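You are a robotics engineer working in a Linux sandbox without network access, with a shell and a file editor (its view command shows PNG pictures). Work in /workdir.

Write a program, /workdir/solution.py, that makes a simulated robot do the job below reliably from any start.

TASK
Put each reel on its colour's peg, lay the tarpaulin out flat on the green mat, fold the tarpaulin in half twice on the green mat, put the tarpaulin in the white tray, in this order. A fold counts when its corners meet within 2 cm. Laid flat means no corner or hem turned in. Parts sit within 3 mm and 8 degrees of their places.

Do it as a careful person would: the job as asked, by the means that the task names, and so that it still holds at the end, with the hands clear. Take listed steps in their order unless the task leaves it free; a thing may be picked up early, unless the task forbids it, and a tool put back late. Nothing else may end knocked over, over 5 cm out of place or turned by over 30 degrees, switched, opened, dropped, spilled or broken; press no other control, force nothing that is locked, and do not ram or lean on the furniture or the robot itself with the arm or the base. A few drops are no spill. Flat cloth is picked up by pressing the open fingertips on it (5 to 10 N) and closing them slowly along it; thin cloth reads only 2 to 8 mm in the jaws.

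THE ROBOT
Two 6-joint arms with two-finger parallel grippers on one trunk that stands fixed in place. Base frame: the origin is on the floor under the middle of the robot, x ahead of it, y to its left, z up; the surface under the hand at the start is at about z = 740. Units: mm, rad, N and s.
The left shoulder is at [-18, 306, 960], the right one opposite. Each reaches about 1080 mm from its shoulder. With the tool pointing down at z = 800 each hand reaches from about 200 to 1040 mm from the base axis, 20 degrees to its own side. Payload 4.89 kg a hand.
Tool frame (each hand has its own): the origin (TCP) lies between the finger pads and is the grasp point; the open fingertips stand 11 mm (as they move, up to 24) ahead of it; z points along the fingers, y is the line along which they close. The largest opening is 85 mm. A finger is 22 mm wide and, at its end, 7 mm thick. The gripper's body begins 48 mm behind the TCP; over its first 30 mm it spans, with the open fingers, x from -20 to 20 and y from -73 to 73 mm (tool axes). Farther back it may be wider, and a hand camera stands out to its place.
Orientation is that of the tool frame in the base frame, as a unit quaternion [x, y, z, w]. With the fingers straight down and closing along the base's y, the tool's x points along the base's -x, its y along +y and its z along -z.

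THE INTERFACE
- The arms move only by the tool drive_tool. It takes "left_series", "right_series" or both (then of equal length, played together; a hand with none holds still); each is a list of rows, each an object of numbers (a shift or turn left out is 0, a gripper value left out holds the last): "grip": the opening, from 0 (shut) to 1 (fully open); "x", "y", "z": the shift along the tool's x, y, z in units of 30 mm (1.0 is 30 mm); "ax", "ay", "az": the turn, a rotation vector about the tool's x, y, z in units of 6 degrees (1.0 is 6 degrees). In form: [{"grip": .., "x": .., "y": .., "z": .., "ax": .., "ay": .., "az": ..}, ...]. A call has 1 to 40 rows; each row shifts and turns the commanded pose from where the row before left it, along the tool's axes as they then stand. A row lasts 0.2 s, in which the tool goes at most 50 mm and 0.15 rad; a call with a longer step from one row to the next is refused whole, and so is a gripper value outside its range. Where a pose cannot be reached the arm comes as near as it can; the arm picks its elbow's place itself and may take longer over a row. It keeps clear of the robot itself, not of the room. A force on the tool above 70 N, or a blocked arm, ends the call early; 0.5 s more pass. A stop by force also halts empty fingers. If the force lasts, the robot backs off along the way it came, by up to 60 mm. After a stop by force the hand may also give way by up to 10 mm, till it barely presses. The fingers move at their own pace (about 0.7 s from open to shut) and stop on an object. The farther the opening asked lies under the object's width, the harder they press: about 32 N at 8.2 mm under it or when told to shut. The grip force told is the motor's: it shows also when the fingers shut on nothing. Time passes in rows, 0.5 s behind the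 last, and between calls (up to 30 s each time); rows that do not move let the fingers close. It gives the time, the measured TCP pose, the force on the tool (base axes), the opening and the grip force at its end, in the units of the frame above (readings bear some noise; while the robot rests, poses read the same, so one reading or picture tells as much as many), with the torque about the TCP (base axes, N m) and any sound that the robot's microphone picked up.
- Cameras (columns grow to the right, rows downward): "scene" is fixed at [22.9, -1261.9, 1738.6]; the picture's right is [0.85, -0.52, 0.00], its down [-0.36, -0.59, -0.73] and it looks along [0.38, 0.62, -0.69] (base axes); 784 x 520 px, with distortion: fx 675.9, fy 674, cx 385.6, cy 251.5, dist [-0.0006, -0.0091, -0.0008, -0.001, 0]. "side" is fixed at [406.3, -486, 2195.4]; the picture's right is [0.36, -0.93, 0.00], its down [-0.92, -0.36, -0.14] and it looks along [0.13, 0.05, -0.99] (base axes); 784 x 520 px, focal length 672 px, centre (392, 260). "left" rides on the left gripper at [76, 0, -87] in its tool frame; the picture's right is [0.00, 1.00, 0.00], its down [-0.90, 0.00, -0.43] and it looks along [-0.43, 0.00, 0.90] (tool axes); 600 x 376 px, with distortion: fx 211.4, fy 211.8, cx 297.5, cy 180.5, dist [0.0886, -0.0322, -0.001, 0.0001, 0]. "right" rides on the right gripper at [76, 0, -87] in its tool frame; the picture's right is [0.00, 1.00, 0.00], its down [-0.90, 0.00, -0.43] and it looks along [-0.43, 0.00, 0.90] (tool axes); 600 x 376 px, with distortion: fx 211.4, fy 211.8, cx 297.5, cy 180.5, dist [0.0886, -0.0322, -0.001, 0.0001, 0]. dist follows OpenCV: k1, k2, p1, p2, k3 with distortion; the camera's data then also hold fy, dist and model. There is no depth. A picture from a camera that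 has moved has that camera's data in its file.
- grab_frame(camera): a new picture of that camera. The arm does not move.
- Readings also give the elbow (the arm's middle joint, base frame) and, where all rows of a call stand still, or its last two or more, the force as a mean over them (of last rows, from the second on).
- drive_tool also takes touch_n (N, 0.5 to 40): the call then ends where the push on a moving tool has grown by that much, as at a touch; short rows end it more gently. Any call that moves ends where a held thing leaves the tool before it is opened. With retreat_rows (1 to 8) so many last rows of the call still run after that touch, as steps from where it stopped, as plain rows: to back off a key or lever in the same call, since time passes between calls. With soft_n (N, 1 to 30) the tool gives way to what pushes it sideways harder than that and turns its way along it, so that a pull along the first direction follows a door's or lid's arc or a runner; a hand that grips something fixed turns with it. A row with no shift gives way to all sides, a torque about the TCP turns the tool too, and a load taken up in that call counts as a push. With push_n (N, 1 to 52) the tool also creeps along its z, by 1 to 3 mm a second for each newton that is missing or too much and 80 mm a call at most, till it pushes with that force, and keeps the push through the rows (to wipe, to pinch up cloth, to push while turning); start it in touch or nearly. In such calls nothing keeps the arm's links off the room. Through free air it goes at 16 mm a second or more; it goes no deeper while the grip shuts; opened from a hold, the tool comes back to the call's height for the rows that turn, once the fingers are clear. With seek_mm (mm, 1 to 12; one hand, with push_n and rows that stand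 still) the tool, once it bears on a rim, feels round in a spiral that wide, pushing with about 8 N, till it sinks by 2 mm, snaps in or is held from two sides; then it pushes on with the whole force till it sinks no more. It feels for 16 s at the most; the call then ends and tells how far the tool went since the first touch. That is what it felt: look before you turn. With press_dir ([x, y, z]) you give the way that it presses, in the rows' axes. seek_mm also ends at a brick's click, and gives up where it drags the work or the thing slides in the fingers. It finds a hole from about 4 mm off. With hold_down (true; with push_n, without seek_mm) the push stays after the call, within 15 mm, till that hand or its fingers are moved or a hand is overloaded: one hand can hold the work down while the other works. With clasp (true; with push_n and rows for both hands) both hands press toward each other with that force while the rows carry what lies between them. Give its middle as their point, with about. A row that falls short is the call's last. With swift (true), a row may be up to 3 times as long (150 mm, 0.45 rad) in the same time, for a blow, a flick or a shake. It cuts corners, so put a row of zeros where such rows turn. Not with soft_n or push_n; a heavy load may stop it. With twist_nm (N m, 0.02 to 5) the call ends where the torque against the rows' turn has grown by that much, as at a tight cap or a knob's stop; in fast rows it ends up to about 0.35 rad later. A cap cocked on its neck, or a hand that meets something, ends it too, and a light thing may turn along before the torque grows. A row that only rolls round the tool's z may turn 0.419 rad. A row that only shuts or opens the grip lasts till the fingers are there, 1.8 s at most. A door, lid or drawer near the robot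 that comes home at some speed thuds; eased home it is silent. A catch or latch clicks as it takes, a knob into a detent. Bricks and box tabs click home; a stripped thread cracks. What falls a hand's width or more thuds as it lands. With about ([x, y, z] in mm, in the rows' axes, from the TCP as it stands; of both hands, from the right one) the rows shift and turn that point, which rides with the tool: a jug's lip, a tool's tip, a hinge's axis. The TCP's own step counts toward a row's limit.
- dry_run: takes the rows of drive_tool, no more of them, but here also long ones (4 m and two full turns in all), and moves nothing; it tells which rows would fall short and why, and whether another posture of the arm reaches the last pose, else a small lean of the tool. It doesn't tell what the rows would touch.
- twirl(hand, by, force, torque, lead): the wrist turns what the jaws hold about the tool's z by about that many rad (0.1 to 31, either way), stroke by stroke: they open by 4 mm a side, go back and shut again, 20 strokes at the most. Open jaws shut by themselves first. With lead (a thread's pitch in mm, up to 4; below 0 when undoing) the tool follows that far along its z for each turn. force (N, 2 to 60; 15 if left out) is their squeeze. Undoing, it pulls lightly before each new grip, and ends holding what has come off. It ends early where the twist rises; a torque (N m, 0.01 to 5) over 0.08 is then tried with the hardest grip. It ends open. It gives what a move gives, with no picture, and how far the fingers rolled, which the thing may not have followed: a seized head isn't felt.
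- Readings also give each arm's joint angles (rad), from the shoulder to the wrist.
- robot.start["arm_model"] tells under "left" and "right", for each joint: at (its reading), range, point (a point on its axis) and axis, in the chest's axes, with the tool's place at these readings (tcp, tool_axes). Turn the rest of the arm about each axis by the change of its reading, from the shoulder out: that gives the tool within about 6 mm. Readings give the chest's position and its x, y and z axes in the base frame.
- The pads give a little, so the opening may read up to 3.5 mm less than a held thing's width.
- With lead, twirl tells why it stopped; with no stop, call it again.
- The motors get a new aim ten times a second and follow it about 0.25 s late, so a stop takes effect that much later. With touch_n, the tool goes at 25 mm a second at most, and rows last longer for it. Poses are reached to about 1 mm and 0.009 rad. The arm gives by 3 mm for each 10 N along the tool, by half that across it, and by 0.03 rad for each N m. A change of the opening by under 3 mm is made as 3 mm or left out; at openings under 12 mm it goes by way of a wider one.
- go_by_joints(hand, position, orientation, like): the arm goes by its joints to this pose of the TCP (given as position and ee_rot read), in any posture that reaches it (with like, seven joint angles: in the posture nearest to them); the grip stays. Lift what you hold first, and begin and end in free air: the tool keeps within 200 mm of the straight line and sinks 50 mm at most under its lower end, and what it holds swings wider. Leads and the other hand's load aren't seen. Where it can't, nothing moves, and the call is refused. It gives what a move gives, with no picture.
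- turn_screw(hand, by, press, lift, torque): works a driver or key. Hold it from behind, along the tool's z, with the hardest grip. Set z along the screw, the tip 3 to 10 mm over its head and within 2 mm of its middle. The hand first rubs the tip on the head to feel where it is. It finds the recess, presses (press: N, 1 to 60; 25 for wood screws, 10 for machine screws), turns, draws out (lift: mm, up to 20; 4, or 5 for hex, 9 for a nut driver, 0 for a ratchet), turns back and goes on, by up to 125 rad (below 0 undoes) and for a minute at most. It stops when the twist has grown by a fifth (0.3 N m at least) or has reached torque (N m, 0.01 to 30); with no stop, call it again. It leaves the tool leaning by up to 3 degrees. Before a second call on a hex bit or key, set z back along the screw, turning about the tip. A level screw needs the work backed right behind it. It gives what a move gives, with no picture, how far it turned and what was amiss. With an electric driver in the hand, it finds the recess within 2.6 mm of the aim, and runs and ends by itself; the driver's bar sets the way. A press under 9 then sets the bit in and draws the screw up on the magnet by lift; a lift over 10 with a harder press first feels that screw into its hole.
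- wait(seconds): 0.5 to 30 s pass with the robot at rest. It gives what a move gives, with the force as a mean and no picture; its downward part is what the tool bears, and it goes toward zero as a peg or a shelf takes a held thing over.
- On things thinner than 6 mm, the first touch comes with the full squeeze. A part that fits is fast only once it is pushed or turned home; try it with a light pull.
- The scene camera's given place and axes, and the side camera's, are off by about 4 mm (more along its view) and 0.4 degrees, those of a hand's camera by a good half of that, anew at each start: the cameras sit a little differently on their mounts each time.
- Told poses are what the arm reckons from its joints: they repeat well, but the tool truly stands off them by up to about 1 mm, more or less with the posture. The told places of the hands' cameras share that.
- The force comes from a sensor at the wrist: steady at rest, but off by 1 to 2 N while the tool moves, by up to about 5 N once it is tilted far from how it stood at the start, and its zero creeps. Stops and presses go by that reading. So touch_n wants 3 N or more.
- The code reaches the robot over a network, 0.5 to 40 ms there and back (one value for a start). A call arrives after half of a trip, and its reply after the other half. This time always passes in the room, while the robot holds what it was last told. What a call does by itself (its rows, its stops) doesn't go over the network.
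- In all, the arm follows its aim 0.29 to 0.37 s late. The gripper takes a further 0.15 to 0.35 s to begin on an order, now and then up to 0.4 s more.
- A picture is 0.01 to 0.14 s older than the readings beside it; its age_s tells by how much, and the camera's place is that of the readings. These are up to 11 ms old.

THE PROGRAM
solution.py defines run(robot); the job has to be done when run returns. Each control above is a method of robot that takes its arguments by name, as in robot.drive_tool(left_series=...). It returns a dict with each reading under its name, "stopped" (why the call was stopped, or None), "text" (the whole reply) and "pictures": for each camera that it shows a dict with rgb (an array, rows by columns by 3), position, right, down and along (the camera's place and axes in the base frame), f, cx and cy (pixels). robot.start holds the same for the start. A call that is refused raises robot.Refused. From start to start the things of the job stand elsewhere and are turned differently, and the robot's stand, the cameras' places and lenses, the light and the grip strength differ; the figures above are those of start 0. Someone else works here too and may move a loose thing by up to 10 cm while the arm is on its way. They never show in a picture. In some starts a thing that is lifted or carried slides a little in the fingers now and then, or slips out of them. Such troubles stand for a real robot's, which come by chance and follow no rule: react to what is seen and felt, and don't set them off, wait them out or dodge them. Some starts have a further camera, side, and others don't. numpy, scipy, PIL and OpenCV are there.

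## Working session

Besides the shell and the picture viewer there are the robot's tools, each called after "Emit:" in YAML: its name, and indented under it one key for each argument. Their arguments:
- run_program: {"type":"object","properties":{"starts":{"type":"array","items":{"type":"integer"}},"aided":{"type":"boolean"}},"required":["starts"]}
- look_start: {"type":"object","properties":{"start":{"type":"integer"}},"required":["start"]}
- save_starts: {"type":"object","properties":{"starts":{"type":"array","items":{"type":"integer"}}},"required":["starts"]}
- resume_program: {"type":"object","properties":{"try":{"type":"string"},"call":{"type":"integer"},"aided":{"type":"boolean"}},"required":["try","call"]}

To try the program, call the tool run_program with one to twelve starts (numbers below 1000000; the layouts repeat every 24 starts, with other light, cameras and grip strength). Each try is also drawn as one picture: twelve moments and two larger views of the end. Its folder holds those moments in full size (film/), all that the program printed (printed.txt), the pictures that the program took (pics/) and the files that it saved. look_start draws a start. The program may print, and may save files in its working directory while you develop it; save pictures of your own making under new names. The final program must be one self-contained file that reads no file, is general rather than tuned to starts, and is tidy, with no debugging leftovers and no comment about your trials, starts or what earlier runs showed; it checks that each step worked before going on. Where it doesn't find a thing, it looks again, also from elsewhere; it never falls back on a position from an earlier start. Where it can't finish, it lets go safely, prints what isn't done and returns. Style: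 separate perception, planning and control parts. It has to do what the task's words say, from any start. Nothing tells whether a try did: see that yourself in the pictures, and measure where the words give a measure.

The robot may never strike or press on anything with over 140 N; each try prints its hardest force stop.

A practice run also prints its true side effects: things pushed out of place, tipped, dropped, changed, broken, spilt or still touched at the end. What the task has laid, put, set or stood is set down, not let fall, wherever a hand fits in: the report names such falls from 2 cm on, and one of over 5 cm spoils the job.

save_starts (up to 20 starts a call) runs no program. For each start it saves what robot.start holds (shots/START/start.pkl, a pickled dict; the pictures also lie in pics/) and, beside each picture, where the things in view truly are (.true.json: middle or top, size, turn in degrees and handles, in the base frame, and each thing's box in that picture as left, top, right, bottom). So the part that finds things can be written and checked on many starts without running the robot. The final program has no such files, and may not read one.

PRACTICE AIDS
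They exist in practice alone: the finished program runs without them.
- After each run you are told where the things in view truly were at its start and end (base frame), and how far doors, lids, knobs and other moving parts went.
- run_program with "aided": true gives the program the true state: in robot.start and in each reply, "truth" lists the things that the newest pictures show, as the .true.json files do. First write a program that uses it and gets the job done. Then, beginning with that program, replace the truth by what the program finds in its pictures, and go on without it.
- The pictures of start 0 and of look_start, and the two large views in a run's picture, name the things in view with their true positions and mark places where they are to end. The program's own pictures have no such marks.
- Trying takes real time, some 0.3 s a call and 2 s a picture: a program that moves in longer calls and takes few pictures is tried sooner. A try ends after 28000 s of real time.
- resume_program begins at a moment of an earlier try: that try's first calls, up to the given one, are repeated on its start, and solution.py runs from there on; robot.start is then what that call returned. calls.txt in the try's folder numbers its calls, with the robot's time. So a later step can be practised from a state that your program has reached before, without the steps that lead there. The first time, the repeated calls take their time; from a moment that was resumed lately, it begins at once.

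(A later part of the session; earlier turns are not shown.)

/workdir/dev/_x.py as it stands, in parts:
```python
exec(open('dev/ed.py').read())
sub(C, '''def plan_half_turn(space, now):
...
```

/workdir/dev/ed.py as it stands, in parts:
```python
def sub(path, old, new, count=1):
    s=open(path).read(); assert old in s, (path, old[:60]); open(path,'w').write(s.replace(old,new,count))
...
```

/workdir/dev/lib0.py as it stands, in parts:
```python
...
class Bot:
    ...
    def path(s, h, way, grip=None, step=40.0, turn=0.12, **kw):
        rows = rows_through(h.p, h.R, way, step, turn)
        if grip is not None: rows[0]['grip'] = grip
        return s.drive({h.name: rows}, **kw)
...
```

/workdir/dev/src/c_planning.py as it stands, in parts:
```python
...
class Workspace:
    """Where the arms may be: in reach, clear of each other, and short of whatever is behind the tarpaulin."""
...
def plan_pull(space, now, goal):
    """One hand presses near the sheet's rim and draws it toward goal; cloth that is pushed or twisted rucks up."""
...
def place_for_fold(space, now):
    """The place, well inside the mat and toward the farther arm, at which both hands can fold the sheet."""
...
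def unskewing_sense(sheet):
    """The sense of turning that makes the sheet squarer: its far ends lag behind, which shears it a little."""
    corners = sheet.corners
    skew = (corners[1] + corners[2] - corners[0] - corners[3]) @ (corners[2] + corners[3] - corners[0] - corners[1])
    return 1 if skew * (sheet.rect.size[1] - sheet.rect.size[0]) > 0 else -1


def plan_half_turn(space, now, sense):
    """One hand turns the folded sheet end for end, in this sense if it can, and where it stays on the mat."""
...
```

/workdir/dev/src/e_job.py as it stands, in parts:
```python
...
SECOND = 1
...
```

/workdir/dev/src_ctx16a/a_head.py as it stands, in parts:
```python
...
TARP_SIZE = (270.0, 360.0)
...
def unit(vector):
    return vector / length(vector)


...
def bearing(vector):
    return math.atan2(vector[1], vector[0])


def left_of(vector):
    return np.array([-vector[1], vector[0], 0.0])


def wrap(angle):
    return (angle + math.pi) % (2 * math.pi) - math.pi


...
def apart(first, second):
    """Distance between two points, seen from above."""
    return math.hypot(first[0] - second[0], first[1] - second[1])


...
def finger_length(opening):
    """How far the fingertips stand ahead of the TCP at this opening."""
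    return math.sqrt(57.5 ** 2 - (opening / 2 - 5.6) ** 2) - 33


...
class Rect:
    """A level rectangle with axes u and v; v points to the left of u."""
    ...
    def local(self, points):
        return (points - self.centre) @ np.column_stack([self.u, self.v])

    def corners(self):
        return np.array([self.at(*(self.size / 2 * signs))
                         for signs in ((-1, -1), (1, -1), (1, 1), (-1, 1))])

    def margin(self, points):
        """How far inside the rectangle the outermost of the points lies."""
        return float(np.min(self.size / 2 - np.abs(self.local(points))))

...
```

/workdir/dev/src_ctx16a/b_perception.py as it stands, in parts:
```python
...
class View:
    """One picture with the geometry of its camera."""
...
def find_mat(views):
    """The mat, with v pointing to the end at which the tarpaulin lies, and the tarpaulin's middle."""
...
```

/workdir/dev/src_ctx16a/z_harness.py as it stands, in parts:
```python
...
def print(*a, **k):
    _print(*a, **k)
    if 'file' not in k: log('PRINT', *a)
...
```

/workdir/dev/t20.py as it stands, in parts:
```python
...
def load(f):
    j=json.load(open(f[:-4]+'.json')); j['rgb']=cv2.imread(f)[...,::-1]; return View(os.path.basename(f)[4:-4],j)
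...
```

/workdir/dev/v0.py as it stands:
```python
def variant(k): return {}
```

View /workdir/dev/o.jpg

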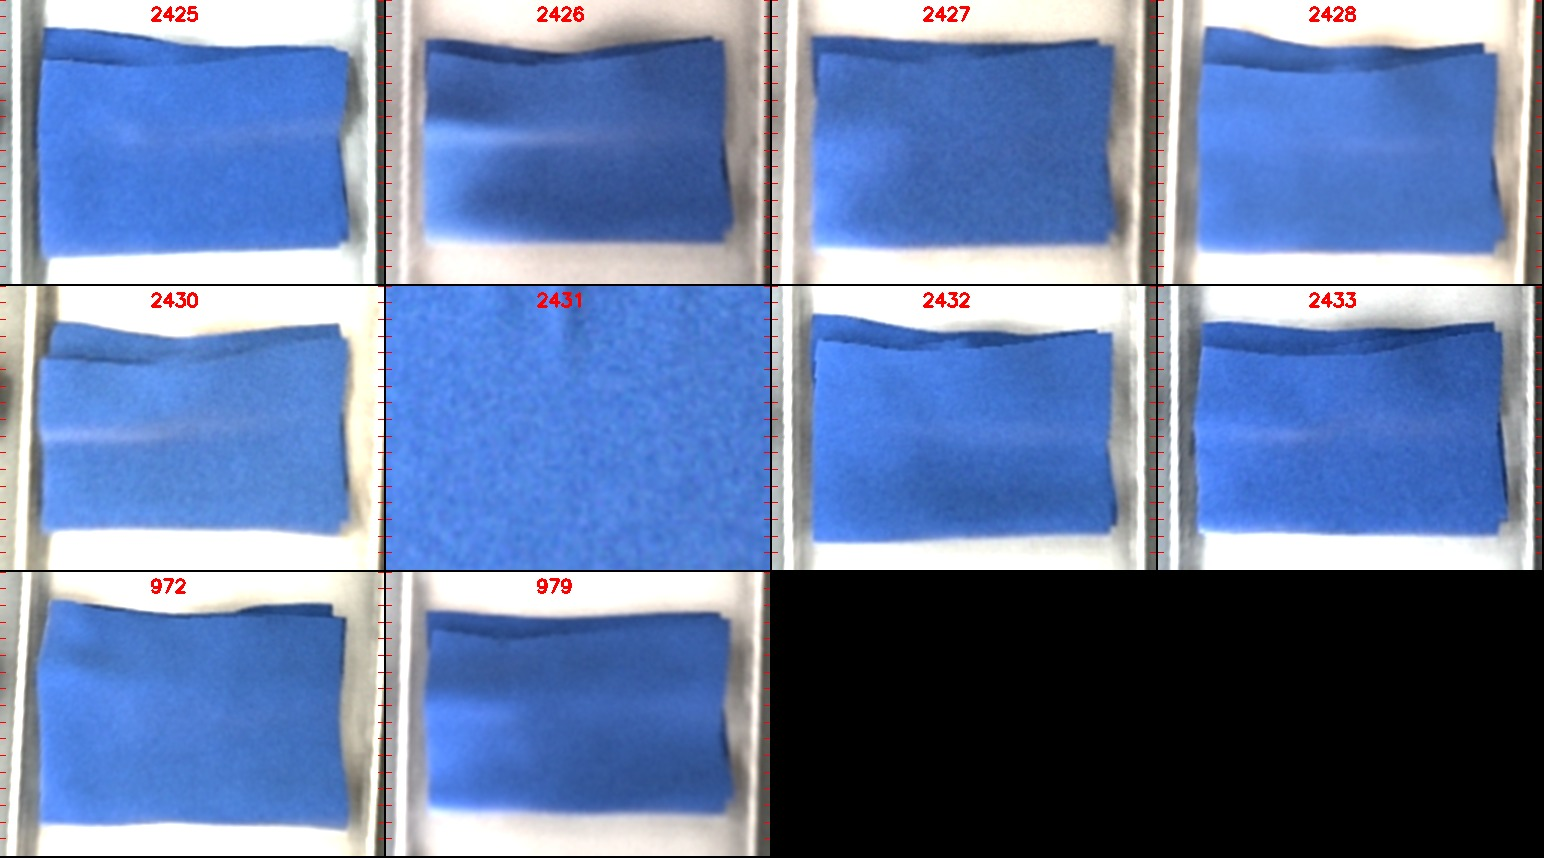

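```bash
cd /workdir && cat dev/lean.py; cat dev/pair.py; sed -n 440,500p dev/src/c_planning.py
```

```text
import sys,glob,re,numpy as np
def nums(s): return [float(x) for x in re.findall(r'-?\d+\.?\d*(?:e-?\d+)?', s)]
def skew(c):
    a=c[1]+c[2]-c[0]-c[3]; b=c[2]+c[3]-c[0]-c[1]
    return round(1000*(a@b)/np.linalg.norm(a)/np.linalg.norm(b))
for r in sorted(sum((glob.glob(f'runs/{a}_*') for a in sys.argv[1:]),[])):
    try: L=open(r+'/log.txt').read().split('\n')
    except: continue
    out={0:[],1:[],2:[]}
    for l in L:
        if l.startswith('SHEET'):
            c=np.array(nums(l[l.index('[[',l.index('exp')+8):])[-8:]).reshape(4,2)
            if np.linalg.norm(c[0]-c[1])<np.linalg.norm(c[1]-c[2]): c=np.roll(c,1,0)
            out[int(l[6])].append(skew(c))
    v=re.search(r'\{.*\}',next(l for l in L if l.startswith('LAYOUT')))[0]
    print(r[5:].replace('_start',' '),out[0],out[1],v[:40] if len(sys.argv)==2 else '')
exec(open('/workdir/dev/lp.py').read())
# pair.py RUN : rectified packet after the 2nd fold (turned by 180 deg) and at the end
import re
def tile(f,size=(170,220),step=0.85,z=748,flip=False,label=''):
    v=pic(f)
    t=TopView(v,Rect(np.array(v.position[:2]),0,(700,700)),z,2.0)
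    b=t.blobs(t.mask('blue'),8000)
    if not b: return np.zeros((10,10,3))
    r=cv2.minAreaRect(np.float32(b[0].outline[:,:2]))
    ang=np.radians(r[2]); 
    if r[1][0]>r[1][1]: ang+=np.pi/2
    ang=(ang+np.pi/2)%np.pi-np.pi/2+flip*np.pi
    t=TopView(v,Rect(np.array(r[0]),ang,size),z,step)
    im=t.rgb/np.percentile(t.rgb[t.mask('blue')].max(-1),95)*0.95
    im=np.float32(np.clip(im,0,1)).copy()
    for k in range(0,size[0],10): im[int(k/step),:6]=(1,0,0); im[int(k/step),-6:]=(1,0,0)
    cv2.putText(im,label,(20,12),0,.42,(1,0,0),1)
    return im
def pics_of(d): return sorted(glob.glob(d+'/pics/*.png'),key=lambda f:int(os.path.basename(f).split('_')[0]))
def logged(d):
    "list of (picture file, following log lines)"
    L=open(d+'/log.txt').read().split('\n'); fs=[f for f in pics_of(d) if not os.path.basename(f).startswith('000')]
    g=[i for i,l in enumerate(L) if ' grab ' in l]
    assert len(g)==len(fs),(d,len(g),len(fs))
    return [(f,L[max(i-1,0)],L[i+1:i+3]) for f,i in zip(fs,g)],L
if __name__=='__main__':
    rows=[]
    for d in sorted(sum((glob.glob(f'runs/{a}_start*') for a in sys.argv[1:]),[])):
        P,L=logged(d); v=re.search(r'\{.*\}',next(l for l in L if l.startswith('LAYOUT')))[0].replace("'",'')
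        s2=[f for f,b,a in P if a[0].startswith('SHEET 2')]
        if not s2: continue
        rows.append((v,[tile(s2[0],flip=True,label=d.split('start')[1]+' '+v[1:-1]),tile(s2[-1],z=751)]))
    rows.sort(key=lambda r:r[0])
    show(sum((r[1] for r in rows),[]),int(os.environ.get("N",6)))
    for quarter, a, b in itertools.product(range(-2, 2), range(-60, 61, 6), range(-96, 97, 12)):
        rotation = wrap(space.mat.angle + quarter * math.pi / 2 - now.angle)
        place = Rect(space.mat.at(a, b), now.angle + rotation, now.size)
        margin = space.mat.margin(place.corners())
        if margin > 9 and abs(rotation) < 2.2:
            places.append((0.5 * max(apart(place.centre, weak), 850) + 0.2 * apart(place.centre, now.centre)
                           - min(margin, 18) + 60 * abs(rotation) + 5 * rotation, place))
    places = [place for _, place in sorted(places, key=lambda option: option[0])]
    return next((place for reserve in (12, 4) for place in places[:6] + places[6::7]
                 if fold_plans(space, Sheet(place, place.corners(), place.corners()), reserve)), None)


def plan_shift(space, stages, lead):
    """One hand presses on a folded sheet, lead mm from its middle along u, and moves it through the rectangles."""
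    steps = stages[:1]
    for now, goal in zip(stages, stages[1:]):
        count = math.ceil(max(abs(goal.angle - now.angle) / 0.3, apart(now.centre, goal.centre) / 60, 1))
        steps += [Rect(now.centre + share * (goal.centre - now.centre), now.angle + share * (goal.angle - now.angle),
                       now.size) for share in np.linspace(0, 1, count + 1)[1:]]
    points, angles = [step.at(lead, 0) for step in steps], [step.angle for step in steps]
    return cheapest([(cost + 0.001 * apart(points[0], space.arms[hand].base), SlidePlan({hand: poses}, steps[-1]))
                     for hand in HANDS for cost, poses in _press_paths(space, hand, points, angles)[:1]])


def near_hem(sheet):
    """The frame that has its origin in the middle of the sheet's first hem, with u pointing into the sheet."""
    right, left = sheet.corners[[0, 3]]
    return Rect((right + left) / 2, bearing(-left_of(left - right)), (0, apart(right, left)))


def over_the_edge(sheet, edge, side, overhangs):
    """Where the sheet lies when its near corners, right and left, jut out so far over the table's edge at side."""
    hem = near_hem(sheet)
    angle = edge.angle + (overhangs[1] - overhangs[0]) / hem.size[1]
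    placed = Rect(edge.at(-np.mean(overhangs), side), angle, hem.size)
    return Rect(placed.at(*hem.local(sheet.rect.centre)), sheet.rect.angle + wrap(angle - hem.angle), sheet.rect.size)


def hem_pose(grip, station):
    """A hand's pose at a station, whose point lies on the line through the lower fingertips, at the hem's middle."""
    way = heading(station.angle)
    inward = -grip.camera_side * left_of(way)
    axes = tilt(station.lean * way) @ pointing(bearing(inward), grip.slant * inward)
    jaws = math.cos(station.lean) * way + math.sin(station.lean) * UP
    return tips_at(station.point + grip.aside * left_of(way) + station.opening / 2 * jaws, axes, station.opening)


def hem_paths(grips, stations):
    return {hand: [hem_pose(grip, station) for station in stations] for hand, grip in grips.items()}


def scoop(grasp):
    """Stations that bring the open lower fingers under the jutting hem and lift it, up to the station grasp."""
    return [Station(grasp.point + way * heading(grasp.angle) + height * UP, grasp.angle, grasp.lean, FULL_OPENING)
            for way, height in ((-45, 60), (-42, -SCOOP_DEPTH), (-2, -SCOOP_DEPTH), (-1, -14), (0, -4))]


def closing(grasp):
    """Stations that shut the jaws after the scoop, while the lower fingertips keep nearly still."""
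    return [Station(grasp.point - 4 * share * UP, grasp.angle, grasp.lean, share * FULL_OPENING)
            for share in np.linspace(1, 0, 11)]
```

```bash
cd /workdir && N=6 python3 dev/pair.py 072; sed -n 500,627p dev/src/c_planning.py
```

```text
            for share in np.linspace(1, 0, 11)]


def hem_plans(space, asides, grasp, stations):
    """The ways in which the hands, {hand: place along the hem}, can scoop it up and carry it; upright ones first."""
    stations_all = scoop(grasp) + stations
    usable = []
    for hand, aside in asides.items():
        camera_sides = (np.sign(aside),) if len(asides) == 2 else (1, -1)
        grips = (Grip(aside, *way) for way in itertools.product(np.arange(-0.5, 0.66, 0.05), camera_sides))
        usable.append([grip for grip in grips if space.fits(hand, (hem_pose(grip, at) for at in stations_all))])
    for choice in sorted(itertools.product(*usable), key=lambda choice: sum(grip.slant ** 2 for grip in choice)):
        grips = dict(zip(asides, choice))
        if len(grips) == 1 or all(space.gap(dict(zip(grips, poses))) > 12
                                  for poses in zip(*hem_paths(grips, stations_all).values())):
            yield HemPlan(grips, grasp, stations)


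def both_corners(sheet):
    aside = near_hem(sheet).size[1] / 2 - HEM_INSET
    return {'left': aside, 'right': -aside}


def flap(sheet, grasp):
    """How far the hem will stand out beyond the fingertips, once it is folded over."""
    return (grasp.point - near_hem(sheet).centre) @ heading(grasp.angle) + SCOOP_GAP


def plan_landing(sheet, side):
    """Where the near hem is to fall in the second fold.

    A skewed sheet cannot meet exactly at both sides, so it is aimed at side, where the loose corners are.
    """
    hem, near, far = near_hem(sheet), sheet.corners[[0, 3]], sheet.corners[[1, 2]]
    axis = bearing((far - near).sum(0))
    skew = wrap(axis - bearing(-left_of(near[1] - near[0] + far[1] - far[0])))
    corner = Rect(far[(side + 1) // 2], 2 * (axis - FOLD_SKEW * skew) - hem.angle + side * TWIST, hem.size)
    return Rect(corner.at(-FALL_SHORT[0], -side * (hem.size[1] / 2 + FALL_SHORT[1])), corner.angle, hem.size)


def fold_over(start, end, peak):
    """Stations that take a hem from start up to the height peak, which sets the crease, and down to end."""
    shape = [(0.04, 25, start.lean), (0.21, peak - 20, start.lean / 3), (0.29, peak, 0),
             (0.45, peak - 8, end.lean / 3), (0.69, peak - 40, end.lean / 1.5)]
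    return [start] + [Station(at_height(start.point + share * (end.point - start.point), MAT_Z + height),
                              start.angle + share * wrap(end.angle - start.angle), lean)
                      for share, height, lean in shape] + [end]


def second_fold_plans(space, sheet, grasp, side):
    """The ways to fold the near hem onto the far one.

    Where an arm is too short for that, the sheet is first drawn to the mat's near edge and the hands lean forward.
    """
    landing = plan_landing(sheet, side)
    half = apart(landing.centre, near_hem(sheet).centre) / 2
    room = space.mat.local(landing.centre)[0] - half + space.mat.size[0] / 2
    for back, lean in [(0, -HEM_LEAN)] + [(room, lean) for lean in np.arange(-HEM_LEAN, 0.5, 0.1)]:
        shift = -back * heading(grasp.angle)
        start = grasp._replace(point=grasp.point + shift + 0.1 * back * UP)
        end = Station(landing.at(-flap(sheet, grasp), 0, MAT_Z + HEM_HEIGHT) + shift, landing.angle, lean)
        yield from hem_plans(space, both_corners(sheet), grasp, fold_over(start, end, half - flap(sheet, grasp)))


def corrected(plan, ahead, aside):
    """The plan of a fold whose hem is to fall so much farther ahead and to the left."""
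    end, peak = plan.stations[-1], max(station.point[2] for station in plan.stations) - MAT_Z
    end = end._replace(point=Rect(end.point, end.angle, (0, 0)).at(ahead, aside, end.point[2]))
    return plan._replace(stations=fold_over(plan.stations[0], end, peak + 0.6 * ahead))


def laid_in_the_bay(start, sheet, bay):
    """Stations that lift a sheet by its hem, carry it over the bay and draw it flat on the bay's floor."""
    askew = wrap(bearing(sheet.rect.centre - near_hem(sheet).centre) - start.angle)
    depths, sides = Rect(start.point, start.angle + askew, (0, 0)).local(sheet.corners).T
    hang = depths.max()
    clear = TRAY_RIM_Z + hang + 25
    lift = [Station(at_height(start.point + ahead * heading(start.angle), z), start.angle, start.lean)
            for ahead, z in ((5, TABLE_Z + 30), (60, TABLE_Z + hang), (90, clear))]
    landing = ((65, clear - TRAY_FLOOR_Z), (65, hang + 5), (37, hang - 12), (-5, hang - 50), (-35, 10))
    return lift + [Station(bay.at(ahead, -(sides.min() + sides.max()) / 2, TRAY_FLOOR_Z + height), bay.angle - askew,
                           start.lean) for ahead, height in landing]


def drawn_into_the_bay(start, aside, sheet, bay):
    """Stations that draw a sheet by one corner over the mat and the tray's rim, so that it trails and stays flat."""
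    angle, corner = start.angle, start.point + aside * left_of(heading(start.angle))
    diagonal = bearing(sheet.rect.centre - corner) - angle
    marks = [corner + 40 * (UP / 2 - left_of(heading(angle)))] + [bay.at(a, b, TABLE_Z + z) for a, b, z in DRAG_MARKS]
    stations = []
    for mark in marks:
        for place in np.linspace(corner, mark, 5)[1:]:
            angle -= (place - corner) @ left_of(heading(angle + diagonal)) / HITCH
            corner = place
            stations.append(Station(corner - aside * left_of(heading(angle)), angle, DRAG_LEAN))
    return stations


def both_reach(space, bay):
    """Whether both hands can hold a hem over the far end of the bay."""
    station = Station(bay.at(65, 0, TRAY_RIM_Z + 100), bay.angle, SCOOP_LEAN)
    return any(hem_plans(space, {'left': 70.0, 'right': -70.0}, station, []))


def stow_plans(space, sheet, grasp, bay):
    """The ways to get the folded sheet into the bay; hanging from one hand, it would curl up."""
    asides = both_corners(sheet)
    yield from hem_plans(space, asides, grasp, laid_in_the_bay(grasp, sheet, bay))
    for hand in space.hands_near(bay.centre):
        yield from hem_plans(space, {hand: asides['right']}, grasp,
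                             drawn_into_the_bay(grasp, asides['right'], sheet, bay))


def unskewing_sense(sheet):
    """The sense of turning that makes the sheet squarer: its far ends lag behind, which shears it a little."""
    corners = sheet.corners
    skew = (corners[1] + corners[2] - corners[0] - corners[3]) @ (corners[2] + corners[3] - corners[0] - corners[1])
    return 1 if skew * (sheet.rect.size[1] - sheet.rect.size[0]) > 0 else -1


def plan_half_turn(space, now, sense):
    """One hand turns the folded sheet end for end, in this sense if it can, and where it stays on the mat."""
    room = np.maximum(space.mat.size - length(now.size), 0) / 2
    centre = space.mat.at(*np.clip(space.mat.local(now.centre), -room, room))
    plans = (plan_shift(space, [now, Rect(centre, now.angle, now.size), Rect(centre, now.angle + half, now.size)], 0.0)
             for half in (sense * math.pi, -sense * math.pi))
    return next(filter(None, plans), None)
```

View /workdir/dev/o.jpg

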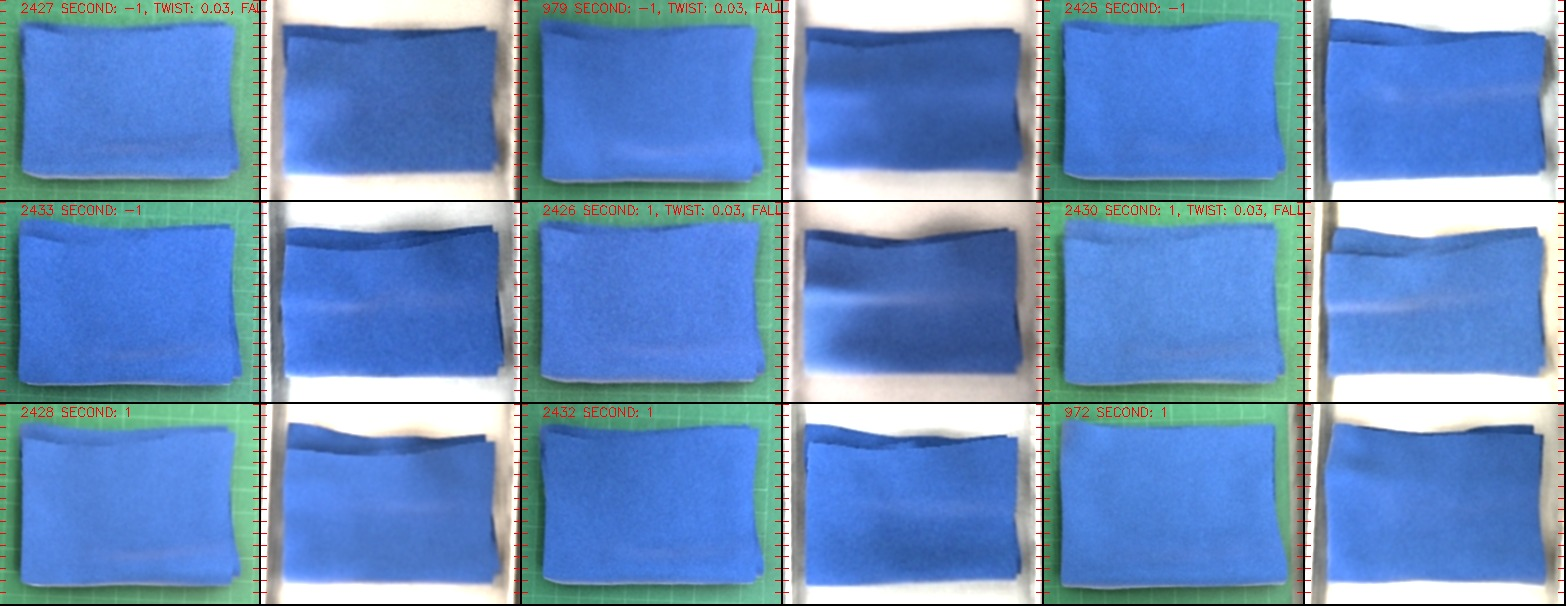

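```bash
cd /workdir && for d in runs/*_start7 runs/*_start967 runs/*_start247 runs/*_start2407 runs/*_start2431; do [ -f $d/log.txt ] && echo $d && grep -m1 -A9 "^SLIDE" $d/log.txt | grep -E "SLIDE|push_n" | cut -c1-170; done; diff dev/src_ctx16a/c_planning.py dev/src/c_planning.py; diff dev/src_ctx16a/e_job.py dev/src/e_job.py; cat dev/lp.py
```

```text
runs/014_start7
SLIDE left [660.8 424.7 761. ] [652.2 109.  761. ] [[783. 205.] 92.6 [270. 360.]]
  #74 t126.6 r249 3 rows {'push_n': 5.0} ('l', [660.9, 424.4, 761.6], [-0.5, -0.4, 0.4], 68.5) 
  #75 t132.0 r280 24 rows {'push_n': 5.0} ('l', [653.4, 109.4, 759.8], [0.0, 1.1, 4.2], 68.8) 
runs/016_start7
SLIDE {'left': (array([941. , 422.2]), array([640.6,  41.9]))} [[746.  187.9] 0.0 [270. 360.]]
  #80 t124.9 r190 3 rows {'push_n': 5.0} ('l', [940.6, 422.8, 766.5], [0.0, -0.5, 0.6], 42.4) 
  #81 t133.9 r223 39 rows {'push_n': 5.0} ('l', [644.4, 43.4, 756.9], [1.2, 1.3, 13.4], 48.3) 
runs/043_start967
runs/044_start967
runs/053_start967
SLIDE {'left': (array([940.9, 428.4]), array([643.6,  41.9]))} [[744.5 187.9] 0.0 [270. 360.]]
  #91 t154.8 r257 4 rows {'push_n': 5.0} ('l', [940.9, 428.0, 764.8], [0.1, 0.1, 1.8], 42.4) 
  #92 t156.3 r262 4 rows {'push_n': 5.0} ('l', [941.3, 428.3, 764.3], [0.0, 0.3, 4.4], 42.4) 
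  #93 t164.8 r297 39 rows {'push_n': 5.0} ('l', [643.9, 41.7, 765.9], [1.2, -0.2, 5.3], 42.0) 
runs/065_start967
SLIDE {'left': (array([939.8, 428.2]), array([643.6,  46.3]))} [[744.5 187.9] 0.0 [270. 360.]]
  #90 t156.0 r201 4 rows {'push_n': 5.0} ('l', [941.0, 428.4, 768.5], [0.7, 0.6, 0.9], 42.0) 
  #91 t157.5 r205 4 rows {'push_n': 5.0} ('l', [942.0, 429.0, 765.2], [-0.6, 0.5, 4.0], 42.4) 
  #92 t165.4 r234 36 rows {'push_n': 5.0} ('l', [643.4, 46.7, 766.8], [1.4, -0.4, 3.9], 42.4) 
runs/066_start967
SLIDE {'left': (array([936.8, 427.6]), array([643.6,  46.3]))} [[744.5 187.9] 0.0 [270. 360.]]
  #82 t140.8 r195 4 rows {'push_n': 5.0} ('l', [938.0, 427.4, 766.2], [0.4, 0.3, 2.0], 42.8) 
  #83 t142.3 r199 4 rows {'push_n': 5.0} ('l', [938.3, 427.4, 765.8], [0.2, 0.5, 6.1], 42.8) 
  #84 t150.8 r233 39 rows {'push_n': 5.0} ('l', [643.7, 47.4, 766.7], [1.1, -0.5, 4.2], 42.4) 
runs/037_start247
SLIDE {'left': (array([941.7, 424.2]), array([643.9,  40.5]))} [[746.  185.7] -0.4 [270. 360.]]
  #84 t136.3 r263 3 rows {'push_n': 5.0} ('l', [941.9, 424.7, 765.6], [0.2, -0.2, 1.2], 42.0) 
  #85 t144.8 r315 39 rows {'push_n': 5.0} ('l', [644.3, 39.1, 765.9], [1.4, 0.4, 5.7], 42.3) 
runs/072_start2431
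SLIDE {'left': (array([940. , 422.3]), array([637.6,  41.9]))} [[743.  187.9] 0.0 [270. 360.]]
  #90 t147.4 r250 4 rows {'push_n': 5.0} ('l', [939.8, 423.4, 765.4], [0.0, 0.1, 2.0], 42.0) 
  #91 t148.9 r260 4 rows {'push_n': 5.0} ('l', [940.3, 423.8, 765.2], [-0.6, -0.8, 3.8], 42.3) 
  #92 t150.6 r272 39 rows {'push_n': 5.0} ('l', [943.2, 403.4, 765.2], [-3.4, 5.0, 2.3], 42.7) STOP stopped in row 6 (left hand): the force on the tool passed its limit a
289c289,292
<     """The ways (cost, poses) in which a hand can press on the cloth all along these points."""
---
>     """The ways (cost, poses) in which a hand can press on the cloth all along these points.
> 
>     Fingertips that trail have their lowest edge in front, which may catch on the mat's rim.
>     """
296c299,301
<             paths.append((abs(lean) + 0.01 * abs(wrap(yaws[0] - space.arms[hand].facing(poses[0]))), poses))
---
>             roll = abs(wrap(yaws[0] - space.arms[hand].facing(poses[0])))
>             trail = max(0.0, poses[0].R[:, 2] @ heading(bearing(points[0] - points[-1])))
>             paths.append((abs(lean) + 0.01 * roll + 0.5 * trail, poses))
608,609c613,621
< def plan_half_turn(space, now):
<     """One hand turns the folded sheet end for end, at the nearest place where it stays on the mat."""
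---
> def unskewing_sense(sheet):
>     """The sense of turning that makes the sheet squarer: its far ends lag behind, which shears it a little."""
>     corners = sheet.corners
>     skew = (corners[1] + corners[2] - corners[0] - corners[3]) @ (corners[2] + corners[3] - corners[0] - corners[1])
>     return 1 if skew * (sheet.rect.size[1] - sheet.rect.size[0]) > 0 else -1
> 
> 
> def plan_half_turn(space, now, sense):
>     """One hand turns the folded sheet end for end, in this sense if it can, and where it stays on the mat."""
613c625
<              for half in (math.pi, -math.pi))
---
>              for half in (sense * math.pi, -sense * math.pi))
9a10
> SECOND = 1
257,258c258,259
<         """Look at the tarpaulin as a whole."""
<         def whole_sheet(view):
---
>         """Look at the tarpaulin as a whole; while a part of it is hidden, look again from higher above the rest."""
>         def sighting(view):
260c261
<             return sheet if sheet and view.project(sheet.rect.grown(8).corners() + MAT_Z * UP)[1].all() else None
---
>             return sheet and (sheet, view.project(sheet.rect.grown(8).corners() + MAT_Z * UP)[1].all())
262,263c263,270
<         depth = np.ptp(self.space.mat.local(expected.corners())[:, 0])
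<         self.sheet = self.search(whole_sheet, expected.centre, 1.15 * depth + 85, 'the tarpaulin')
---
>         place = expected
>         for spare in (0, 25, 60, 110, 170):
>             depth = np.ptp(self.space.mat.local(place.corners())[:, 0]) + spare
>             self.sheet, whole = self.search(sighting, place.centre, 1.15 * depth + 85, 'the tarpaulin')
>             if whole:
>                 return
>             place = Rect(self.sheet.rect.centre, self.sheet.rect.angle, expected.size)
>         raise Failed('the tarpaulin is not seen as a whole')
345c352
<         self.slide(plan_half_turn(self.space, self.sheet.rect))
---
>         self.slide(plan_half_turn(self.space, self.sheet.rect, unskewing_sense(self.sheet) if self.folds_done == 1 else SECOND))
import sys,pickle,json,glob,time,os
exec(''.join(open(f).read() for f in sorted(glob.glob('/workdir/dev/src/[a-e]_*.py'))))
np.set_printoptions(precision=2,suppress=True,linewidth=200)
def pic(f):
    f=f.replace('.png',''); d=json.load(open(f+'.json')); d['rgb']=cv2.imread(f+'.png')[:,:,::-1].copy()
    return View(f.split('_')[-1],d)
def show(ims,cols=None,name='dev/o.jpg'):
    ims=[np.uint8(np.clip(i if i.ndim==3 else np.repeat(i[...,None],3,2),0,1)*255)[:,:,::-1] for i in map(np.float32,ims)]
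    h=max(i.shape[0] for i in ims); w=max(i.shape[1] for i in ims)
    ims=[cv2.copyMakeBorder(i,0,h-i.shape[0]+2,0,w-i.shape[1]+2,0) for i in ims]; cols=cols or len(ims)
    while len(ims)%cols: ims.append(np.zeros_like(ims[0]))
    cv2.imwrite('/workdir/'+name,np.vstack([np.hstack(ims[i:i+cols]) for i in range(0,len(ims),cols)]),[1,92])
```

```bash
cd /workdir && cat dev/src/a_head.py | sed -n 1,162p; cat dev/src/z_harness.py | sed -n 1,93p
```

```text
"""Put the reels on their pegs, then lay out, fold and stow the tarpaulin.

Lengths are in mm, angles in rad, and places in the robot's base frame.
"""
import copy
import itertools
import math
import re
from collections import namedtuple

import cv2
import numpy as np
from scipy.ndimage import gaussian_filter1d
from scipy.optimize import least_squares
from scipy.spatial.transform import Rotation

# The things of the job.
TABLE_Z = 740.0
MAT_Z = TABLE_Z + 2
MAT_SIZE = (330.0, 410.0)
TRAY_FLOOR_Z = TABLE_Z + 5
TRAY_RIM_Z = TABLE_Z + 36
TRAY_SIZE = (330.0, 210.0)
BAY_SIZE = (240.0, 198.0)
PEG_TOP_Z = TABLE_Z + 39
PEGS_TO_TRAY = 125.0
PEGS_TO_BAY = 163.0
PEGS_TO_DIVIDER = 39.0
WALL = 4.0
PEG_RADIUS = 5.0
DISC_RADIUS = 17.9
REEL_RADIUS = 14.5
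REEL_HEIGHT = 26.0
TARP_SIZE = (270.0, 360.0)
BULGE = 5.0
COLOURS = ('black', 'green', 'yellow', 'red')

# The robot.
HANDS = ('left', 'right')
FULL_OPENING = 85.0
CAMERA_IN_TOOL = np.array([76.0, 0.0, -87.0])


class Failed(Exception):
    """A step did not work."""


# ======================================================================
# Geometry
# ======================================================================

UP = np.array([0.0, 0.0, 1.0])
Pose = namedtuple('Pose', 'p R')


def length(vector):
    return math.sqrt(vector @ vector)


def unit(vector):
    return vector / length(vector)


def heading(angle):
    return np.array([math.cos(angle), math.sin(angle), 0.0])


def bearing(vector):
    return math.atan2(vector[1], vector[0])


def left_of(vector):
    return np.array([-vector[1], vector[0], 0.0])


def wrap(angle):
    return (angle + math.pi) % (2 * math.pi) - math.pi


def at_height(point, z):
    return np.array([point[0], point[1], z])


def apart(first, second):
    """Distance between two points, seen from above."""
    return math.hypot(first[0] - second[0], first[1] - second[1])


def turn(rotation_vector):
    return cv2.Rodrigues(np.asarray(rotation_vector, float))[0]


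def tilt(lean):
    """The rotation that tips downward fingers toward the level vector lean, by its length."""
    return turn(-left_of(lean))


def pointing(yaw, lean=(0.0, 0.0)):
    """Tool axes with the fingers down and the camera behind them, seen along yaw."""
    ahead = heading(yaw)
    return tilt(lean) @ np.column_stack([-ahead, left_of(ahead), -UP])


def yaw_and_lean(axes):
    """The inverse of pointing()."""
    lean = heading(bearing(axes[:, 2])) * math.acos(min(1.0, -axes[2, 2]))
    return bearing(-tilt(-lean) @ axes[:, 0]), lean


def finger_length(opening):
    """How far the fingertips stand ahead of the TCP at this opening."""
    return math.sqrt(57.5 ** 2 - (opening / 2 - 5.6) ** 2) - 33


def tips_at(point, axes, opening=0.0):
    """The pose that has the middle between the fingertips at point."""
    return Pose(point - axes[:, 2] * finger_length(opening), axes)


def raised(pose, height):
    return Pose(pose.p + height * UP, pose.R)


class Rect:
    """A level rectangle with axes u and v; v points to the left of u."""

    def __init__(self, centre, angle, size):
        self.centre = at_height(centre, 0.0)
        self.angle = angle
        self.size = np.array(size, float)
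        self.u = heading(angle)
        self.v = left_of(self.u)

    @classmethod
    def around(cls, points):
        centre, size, degrees = cv2.minAreaRect(np.float32(points[:, :2]))
        return cls(centre, math.radians(degrees), size)

    def at(self, a, b, z=0.0):
        return self.centre + a * self.u + b * self.v + z * UP

    def local(self, points):
        return (points - self.centre) @ np.column_stack([self.u, self.v])

    def corners(self):
        return np.array([self.at(*(self.size / 2 * signs))
                         for signs in ((-1, -1), (1, -1), (1, 1), (-1, 1))])

    def margin(self, points):
        """How far inside the rectangle the outermost of the points lies."""
        return float(np.min(self.size / 2 - np.abs(self.local(points))))

    def grown(self, margin):
        return Rect(self.centre, self.angle, self.size + 2 * margin)

    def facing(self, direction):
        """The same rectangle, with u along the side that is nearest to direction."""
        quarters = round(wrap(bearing(direction) - self.angle) / (math.pi / 2))
        size = self.size[::-1] if quarters % 2 else self.size
        return Rect(self.centre, self.angle + quarters * math.pi / 2, size)




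# ---------------------------------------------------------------- dev harness
import time as _time, traceback as _tb, pickle as _pk
np.set_printoptions(precision=1, suppress=True, linewidth=200)
_STARTS = [(555,-81),(559,399),(459,456),(562,486),(453,476),(442,472),(488,478),(481,432),(565,346),(635,371),(571,491),(631,499),(443,407),(504,473),(480,364),(618,452),(569,317),(485,430),(555,294),(427,363),(548,463),(434,354),(480,447),(593,432)]
def log(*a):
    with open('log.txt', 'a') as f: print(*a, file=f)
class _Robot:
    def __init__(s, r):
        s.r = r; s.start = r.start; s.Refused = r.Refused; s.truth = r.start.get('truth'); s.n = 0; s.t0 = _time.time(); s.clock = 0
    def __getattr__(s, k):
        f = getattr(s.r, k)
        def call(**kw):
            s.n += 1
            r = f(**kw)
            s.clock = r.get('clock', s.clock)
            if r.get('truth'): s.truth = r['truth']
            hs = [h for h in HANDS if f'{h}_series' in kw]
            if k == 'dry_run': log('  dry', r['text'][:150].replace('\n', ' | ')); s.n -= 1
            elif k == 'grab_frame': log(f'  #{s.n} grab {kw["camera"]}')
            else: log(f'  #{s.n} t{s.clock} r{_time.time()-s.t0:.0f} {len(kw[hs[0]+"_series"]) if hs else k} rows', {a: b for a, b in kw.items() if 'series' not in a}, *[(h[0], r[h+'_position'], r[h+'_force'], r[h+'_opening']) for h in hs], ('STOP ' + r['stopped'][:150]) if r.get('stopped') else '')
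            return r
        return call
    def thing(s, name):
        return next((t for t in s.truth or [] if t['name'] == name), None)
def _tarp(R, tag):
    t = R.thing('tarpaulin')
    if not t: return
    c = np.array(t['own_corners'])
    g = {f'{i}{j}': (c[i]-c[j]).round().astype(int).tolist() for i in range(4) for j in range(i+1, 4) if np.linalg.norm(c[i]-c[j]) < 100}
    log('TARP', tag, c.astype(int).tolist(), 'top', t['top_z'], 'open', t['lies_open'], g, 'MAX', round(max([np.linalg.norm(v) for v in g.values()] + [0]), 1))
def _after(cls, name, fn):
    old = getattr(cls, name)
    def new(self, *a, **k):
        r = old(self, *a, **k); fn(self, r, *a, **k); return r
    setattr(cls, name, new)
def _before(cls, name, fn):
    old = getattr(cls, name)
    def new(self, *a, **k):
        fn(self, *a, **k); return old(self, *a, **k)
    setattr(cls, name, new)
def _rect(r): return f'[{r.centre[:2]} {math.degrees(r.angle):.1f} {r.size}]'
def _m(job, r, exp):
    log('SHEET', job.folds_done, _rect(job.sheet.rect), 'exp', _rect(exp), job.sheet.corners[:, :2].round().astype(int).tolist())
    _tarp(job.rig.robot, f'f{job.folds_done}')
_after(Job, 'measure', _m)
_after(Job, 'survey', lambda j, r: log('SURVEY mat', _rect(j.space.mat), 'limit', round(j.space.limit), 'bay', _rect(j.tray.bay), 'tray', _rect(j.tray.outline), {k: v[:2] for k, v in j.reels.items()}))
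_after(Job, 'calibrate', lambda j, r, h: log('CALIB', h, j.rig.mounts.get(h), {k: v[:2] for k, v in j.pegs.items()}))
def _tk(rig, hand, pose, opening=None, spare=None):
    t = [x['centre'] for x in rig.robot.truth or [] if 'reel' in x['name'] and apart(x['centre'], pose.p) < 20]
    log('TAKE', hand, pose.p, np.degrees(yaw_and_lean(pose.R)[0]).round(), 'true', t)
_before(Rig, 'take_reel', _tk)
_after(Rig, 'seat_reel', lambda rig, r, hand, pose: log('SEAT', r, pose.p, rig.pose(hand).p - pose.p))
_before(Rig, 'slide', lambda rig, p, opening=0: log('SLIDE', {h: (q[0].p[:2], q[-1].p[:2]) for h, q in p.paths.items()}, _rect(p.result)))
def _pn(rig, r, p):
    log('PINCH', r, {h: (p.spots[h][:2], round(math.degrees(yaw_and_lean(p.axes[h])[0])), (yaw_and_lean(p.axes[h])[1][:2]*10).round(), rig.opening(h), rig.tips(h) - p.spots[h]) for h in p.spots}, 'dir', round(math.degrees(bearing(p.direction)), 1), np.array(p.track)[[2, -1], 0])
    rig.last_plan = p
_after(Rig, 'pinch', _pn)
WATCH = False
def _true_gaps(rig, plan):
    t = rig.robot.thing('tarpaulin')
    if not t: return None
    c = np.array(t['own_corners'], float)
    tips = {h: rig.tips(h) for h in HANDS}
    along = unit(at_height(tips['left'] - tips['right'], 0)); d = left_of(along) * math.copysign(1, left_of(along) @ plan.direction)
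    return [((x - tips['right']) @ along, (x - tips['right']) @ d, x[2] - MAT_Z) for x in c]
def _cg(job, r, plan):
    tg = _true_gaps(job.rig, plan)
    log('TENT', job.folds_done, 'seen', None if r is None else r.round(1).tolist(), 'true', None if tg is None else np.array(tg).round(1).tolist(), 'span', round(apart(job.rig.tips('left'), job.rig.tips('right')), 1), 'open', [job.rig.opening(h) for h in HANDS])
_after(Job, 'corner_gaps', _cg)
_before(Job, 'rescue', lambda j, c, sq, up: log('RESCUE', c, _rect(sq), up))
_after(Rig, 'press', lambda rig, r, poses, o, f: log('PRESS', o, f, {h[0]: (rig.force(h), (rig.pose(h).R.T @ rig.readings[h + '_torque'] * 1000).round(), round(rig.tips(h)[2] - MAT_Z, 1), round(1000 * rig.pose(h).R[2, 1])) for h in poses}))
_after(Rig, 'tauten', lambda rig, r, spots: log('TAUT', length(r['left']), rig.force('left'), rig.force('right')))
_co = Job.corner_offset
def _co2(j, plan, side):
    r = _co(j, plan, side); log('OFFS', side, r and r[0], 'other', r and round(r[1], 1), 'flap', round(flap(j.sheet, plan.grasp), 1), 'lean', plan.stations[-1].lean); return r
Job.corner_offset = _co2
_after(Rig, 'take_hem', lambda rig, r, plan, n: log('HOLD', r, {k: np.round(v, 1) for k, v in plan.grips.items()}, 'open', [rig.opening(h) for h in HANDS]))
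_before(Job, 'fold_again', lambda j: log('SHIFT', j.lower_shift, j.open_side))
_print = print
def print(*a, **k):
    _print(*a, **k)
    if 'file' not in k: log('PRINT', *a)
_run = run
def run(robot):
    k = min(range(24), key=lambda i: apart(_STARTS[i], robot.start['left_position']))
    v = variant(k); globals().update(v)
    log('LAYOUT', k, v, _time.strftime('%H:%M:%S'))
    R = _Robot(robot)
    try: (globals().get('experiment') or _run)(R)
    except Exception: log('CRASH', _tb.format_exc()); _print('CRASH')
    log('END', _time.strftime('%H:%M:%S'), R.clock)
```

```bash
cd /workdir && cp dev/src_ctx16a/c_planning.py dev/src/c_planning.py && python3 - <<'E'
exec(open('dev/ed.py').read())
sub(E,"plan_half_turn(self.space, self.sheet.rect, unskewing_sense(self.sheet) if self.folds_done == 1 else SECOND)","plan_half_turn(self.space, self.sheet.rect)")
sub(E,"SECOND = 1\n","")
E
cat > dev/t51.py <<'E'
exec(open('/workdir/dev/lp.py').read())
from multiprocessing import Pool
def one(k):
    st=pickle.load(open(f'shots/{k}/start.pkl','rb'))
    T=json.load(open(sorted(glob.glob(f'shots/{k}/pics/*scene.true.json'))[0]))
    T=T['things'] if isinstance(T,dict) else T
    t=next(x for x in T if x['name']=='tarpaulin'); c=np.array(t['own_corners'],float)
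    found=find_mat([View(cam,p) for cam,p in st['pictures'].items()])
    sp=Workspace(st,*found); mat=sp.mat
    c=c[np.argsort(mat.local(c)[:,1])[:2]]; c=c[np.argsort(-mat.local(c)[:,0])]; c[:,2]=0
    inward=left_of(unit(c[0]-c[1])); rect=Rect((c[0]+c[1]+inward*270)/2,bearing(inward),TARP_SIZE)
    s=f'{k:2} start {mat.local(rect.centre).round()} {math.degrees(wrap(rect.angle-mat.angle)):.0f}'
    pl=place_for_fold(sp,rect); p=pl and plan_pull(sp,rect,pl)
    if not p: return s+' none'
    (h,q),=p.paths.items()
    tips=np.array([[x.p+x.R[:,2]*finger_length(42)+sg*24*x.R[:,1] for sg in (-1,1)] for x in q])
    dense=np.concatenate([np.linspace(a,b,12) for a,b in zip(tips,tips[1:])])
    near=min(apart(a,b) for a in dense.reshape(-1,3) for b in mat.corners())
    cross=[]
    for f in (0,1):
        m=np.array([mat.margin(x) for x in dense[:,f]]); i=np.argmax(m>-8)
        cross.append(mat.local(dense[i,f]).round().astype(int).tolist()+[round(m[0])])
    s+=f' | rot {math.degrees(pl.angle-rect.angle):.0f} {h[0]} spot {rect.local(tips[0].mean(0)).round()} near {near:.0f} cross {cross} err {np.linalg.norm(p.result.corners()-pl.corners(),axis=1).max():.0f} marg {mat.margin(p.result.corners()):.0f} lean {np.degrees(np.arccos(-q[0].R[2,2])):.0f} z {mat.local(mat.centre+100*q[0].R[:,2]).round()}'
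    return s
ks=[k for k in range(24) if os.path.exists(f'shots/{k}/start.pkl')]
with Pool(6) as P:
    for s in P.map(one,ks): print(s)
E
time python3 dev/t51.py
```

```text
 0 start [ 30. 335.] 90 | rot -90 r spot [-101. -146.] near 11 cross [[173, 127, -10], [172, 79, -52]] err 0 marg 12 lean 0 z [0. 0.]
 1 start [-20. 344.] 92 | rot -92 l spot [-101. -146.] near 8 cross [[135, 209, -19], [155, 211, -67]] err 0 marg 18 lean 0 z [0. 0.]
 2 start [-39. 339.] 87 | rot -87 l spot [-101. -146.] near 26 cross [[101, 207, -2], [133, 209, -50]] err 0 marg 18 lean 0 z [0. 0.]
 3 start [-32. 339.] 90 | rot -90 l spot [-101. -146.] near 16 cross [[117, 210, -10], [144, 211, -58]] err 0 marg 18 lean 0 z [0. 0.]
 4 start [ -2. 328.] 91 | rot -91 l spot [-101. -146.] near 2 cross [[146, 205, 0], [161, 209, -48]] err 0 marg 18 lean 0 z [0. 0.]
 5 start [  6. 340.] 92 | rot -92 l spot [-101. -146.] near 7 cross [[157, 209, -14], [172, 210, -62]] err 0 marg 18 lean 0 z [0. 0.]
 6 start [  2. 319.] 90 | rot -90 l spot [-101. -146.] near 3 cross [[148, 195, 10], [160, 210, -38]] err 0 marg 18 lean 0 z [0. 0.]
 7 start [ 37. 337.] 93 | rot -93 l spot [-101. -146.] near 25 cross [[171, 69, -24], [173, 60, -62]] err 0 marg 18 lean 0 z [0. 0.]
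 8 start [-48. 347.] 89 | rot -89 l spot [-101. -146.] near 21 cross [[101, 211, -14], [137, 211, -62]] err 0 marg 18 lean 0 z [0. 0.]
 9 start [-50. 325.] 88 | rot -88 l spot [-101. -146.] near 32 cross [[92, 196, 9], [120, 212, -39]] err 0 marg 18 lean 0 z [0. 0.]
10 start [  7. 344.] 91 | rot -91 l spot [-101. -146.] near 7 cross [[156, 210, -16], [171, 212, -64]] err 0 marg 18 lean 0 z [0. 0.]
11 start [ 46. 318.] 89 | rot -89 l spot [-101. -146.] near 28 cross [[171, 67, -25], [172, 53, -34]] err 0 marg 18 lean 11 z [20. -0.]
12 start [-48. 319.] 100 | rot 80 l spot [-101.  146.] near 14 cross [[-171, 171, -6], [-170, 71, -14]] err 1 marg 19 lean 0 z [0. 0.]
13 start [ 24. 328.] 88 | rot -88 l spot [-101. -146.] near 7 cross [[166, 198, -1], [172, 25, -41]] err 0 marg 25 lean 0 z [0. 0.]
14 start [-44. 345.] 90 | rot -90 l spot [-101. -146.] near 19 cross [[107, 212, -15], [141, 209, -63]] err 0 marg 18 lean 0 z [0. 0.]
15 start [ 17. 345.] 89 | rot -89 l spot [-101. -146.] near 3 cross [[162, 212, -13], [171, 64, -61]] err 0 marg 18 lean 0 z [0. 0.]
16 start [ -1. 343.] 91 | rot -91 l spot [-101. -146.] near 3 cross [[149, 210, -15], [166, 209, -63]] err 0 marg 18 lean 0 z [0. 0.]
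17 start [ 17. 329.] 92 | rot -92 l spot [-101. -146.] near 3 cross [[167, 209, -4], [173, 54, -52]] err 0 marg 18 lean 0 z [0. 0.]
18 start [ 58. 328.] 82 | rot -82 l spot [-101. -146.] near 28 cross [[172, 103, -21], [171, 73, -28]] err 0 marg 24 lean 0 z [0. 0.]
19 start [  5. 332.] 89 | rot -89 l spot [-101. -146.] near 6 cross [[149, 205, 0], [170, 209, -48]] err 0 marg 24 lean 0 z [0. 0.]
20 start [  6. 344.] 89 | rot -89 l spot [-101. -146.] near 4 cross [[150, 211, -11], [166, 213, -59]] err 0 marg 18 lean 0 z [0. 0.]
21 start [-52. 328.] 90 | rot -90 l spot [-101. -146.] near 30 cross [[94, 202, 3], [124, 211, -45]] err 0 marg 18 lean 0 z [0. 0.]
22 start [ 28. 346.] 91 | rot -91 l spot [-101. -146.] near 14 cross [[173, 52, -18], [172, 36, -66]] err 0 marg 25 lean 0 z [0. 0.]
23 start [ 23. 344.] 87 | rot -87 l spot [-101. -146.] near 2 cross [[164, 213, -8], [172, 69, -55]] err 0 marg 18 lean 11 z [20. -1.]
real	0m17.418s
user	0m31.937s
sys	0m1.469s
```

```bash
cd /workdir && ls runs/072_start2431 runs/072_start2431/film; sed -n 88,95p runs/072_start2431/calls.txt | cut -c1-400; ls runs/071_start2431 runs/070_start2431 runs/069_start2431; cat runs/07[01]_start2431/log.txt | cut -c1-260 | head -40; cat dev/build.sh; ls dev/*.py | tr '\n' ' '
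```

```text
runs/072_start2431:
calls.txt
film
film.png
log.txt
pics
printed.txt
solution.py

runs/072_start2431/film:
00_0s.png
01_24s.png
02_44s.png
03_67s.png
04_84s.png
05_110s.png
06_131s.png
07_173s.png
08_206s.png
09_259s.png
10_308s.png
11_380s.png
88 144.7 s drive_tool
89 146.0 s drive_tool
90 147.4 s drive_tool
91 148.9 s drive_tool
92 150.6 s drive_tool
93 151.8 s drive_tool
94 154.8 s drive_tool
95 154.9 s grab_frame
runs/069_start2431:
calls.txt
film
film.png
pics
printed.txt
solution.py

runs/070_start2431:
calls.txt
film
film.png
pics
printed.txt
solution.py

runs/071_start2431:
calls.txt
film
film.png
pics
printed.txt
solution.py
#!/bin/bash
# build.sh [variant file] : dev build ; build.sh final : clean build
cd /workdir
if [ "$1" = final ]; then cat dev/src/[a-e]_*.py > solution.py; else cat dev/src/[a-e]_*.py dev/src/z_harness.py ${1:-dev/v0.py} > solution.py; fi
python3 -c "import ast;ast.parse(open('/workdir/solution.py').read())" && wc -l solution.py; date
dev/_x.py dev/callno.py dev/cam0.py dev/crease.py dev/crop.py dev/e1.py dev/e10.py dev/e2.py dev/e3.py dev/e4.py dev/e5.py dev/e6.py dev/e7.py dev/e8.py dev/e9.py dev/ed.py dev/ends.py dev/f1.py dev/f1b.py dev/final_059.py dev/final_064.py dev/final_068.py dev/gaps.py dev/lay.py dev/lean.py dev/lib0.py dev/lp.py dev/mo.py dev/mont.py dev/pair.py dev/resid.py dev/seq.py dev/sheets.py dev/sidep.py dev/skew.py dev/sm.py dev/stag.py dev/summ.py dev/t1.py dev/t10.py dev/t11.py dev/t12.py dev/t13.py dev/t14.py dev/t15.py dev/t16.py dev/t17.py dev/t18.py dev/t19.py dev/t2.py dev/t20.py dev/t21.py dev/t22.py dev/t23.py dev/t24.py dev/t25.py dev/t26.py dev/t27.py dev/t28.py dev/t29.py dev/t3.py dev/t30.py dev/t31.py dev/t32.py dev/t4.py dev/t40.py dev/t41.py dev/t42.py dev/t5.py dev/t50.py dev/t51.py dev/t6.py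 dev/t7.py dev/t8.py dev/t9.py dev/tents.py dev/v0.py dev/v1.py dev/v2.py dev/v3.py dev/v4.py dev/v5.py dev/v6.py dev/v_flap.py dev/v_skew.py dev/v_turn.py dev/v_twist.py dev/x1.py dev/x10.py dev/x11.py dev/x12.py dev/x13.py dev/x14.py dev/x2.py dev/x3.py dev/x4.py dev/x5.py dev/x6.py dev/x7.py dev/x8.py dev/x9.py dev/xlib.py dev/zoom.py cat: 'runs/07[01]_start2431/log.txt': No such file or directory
```

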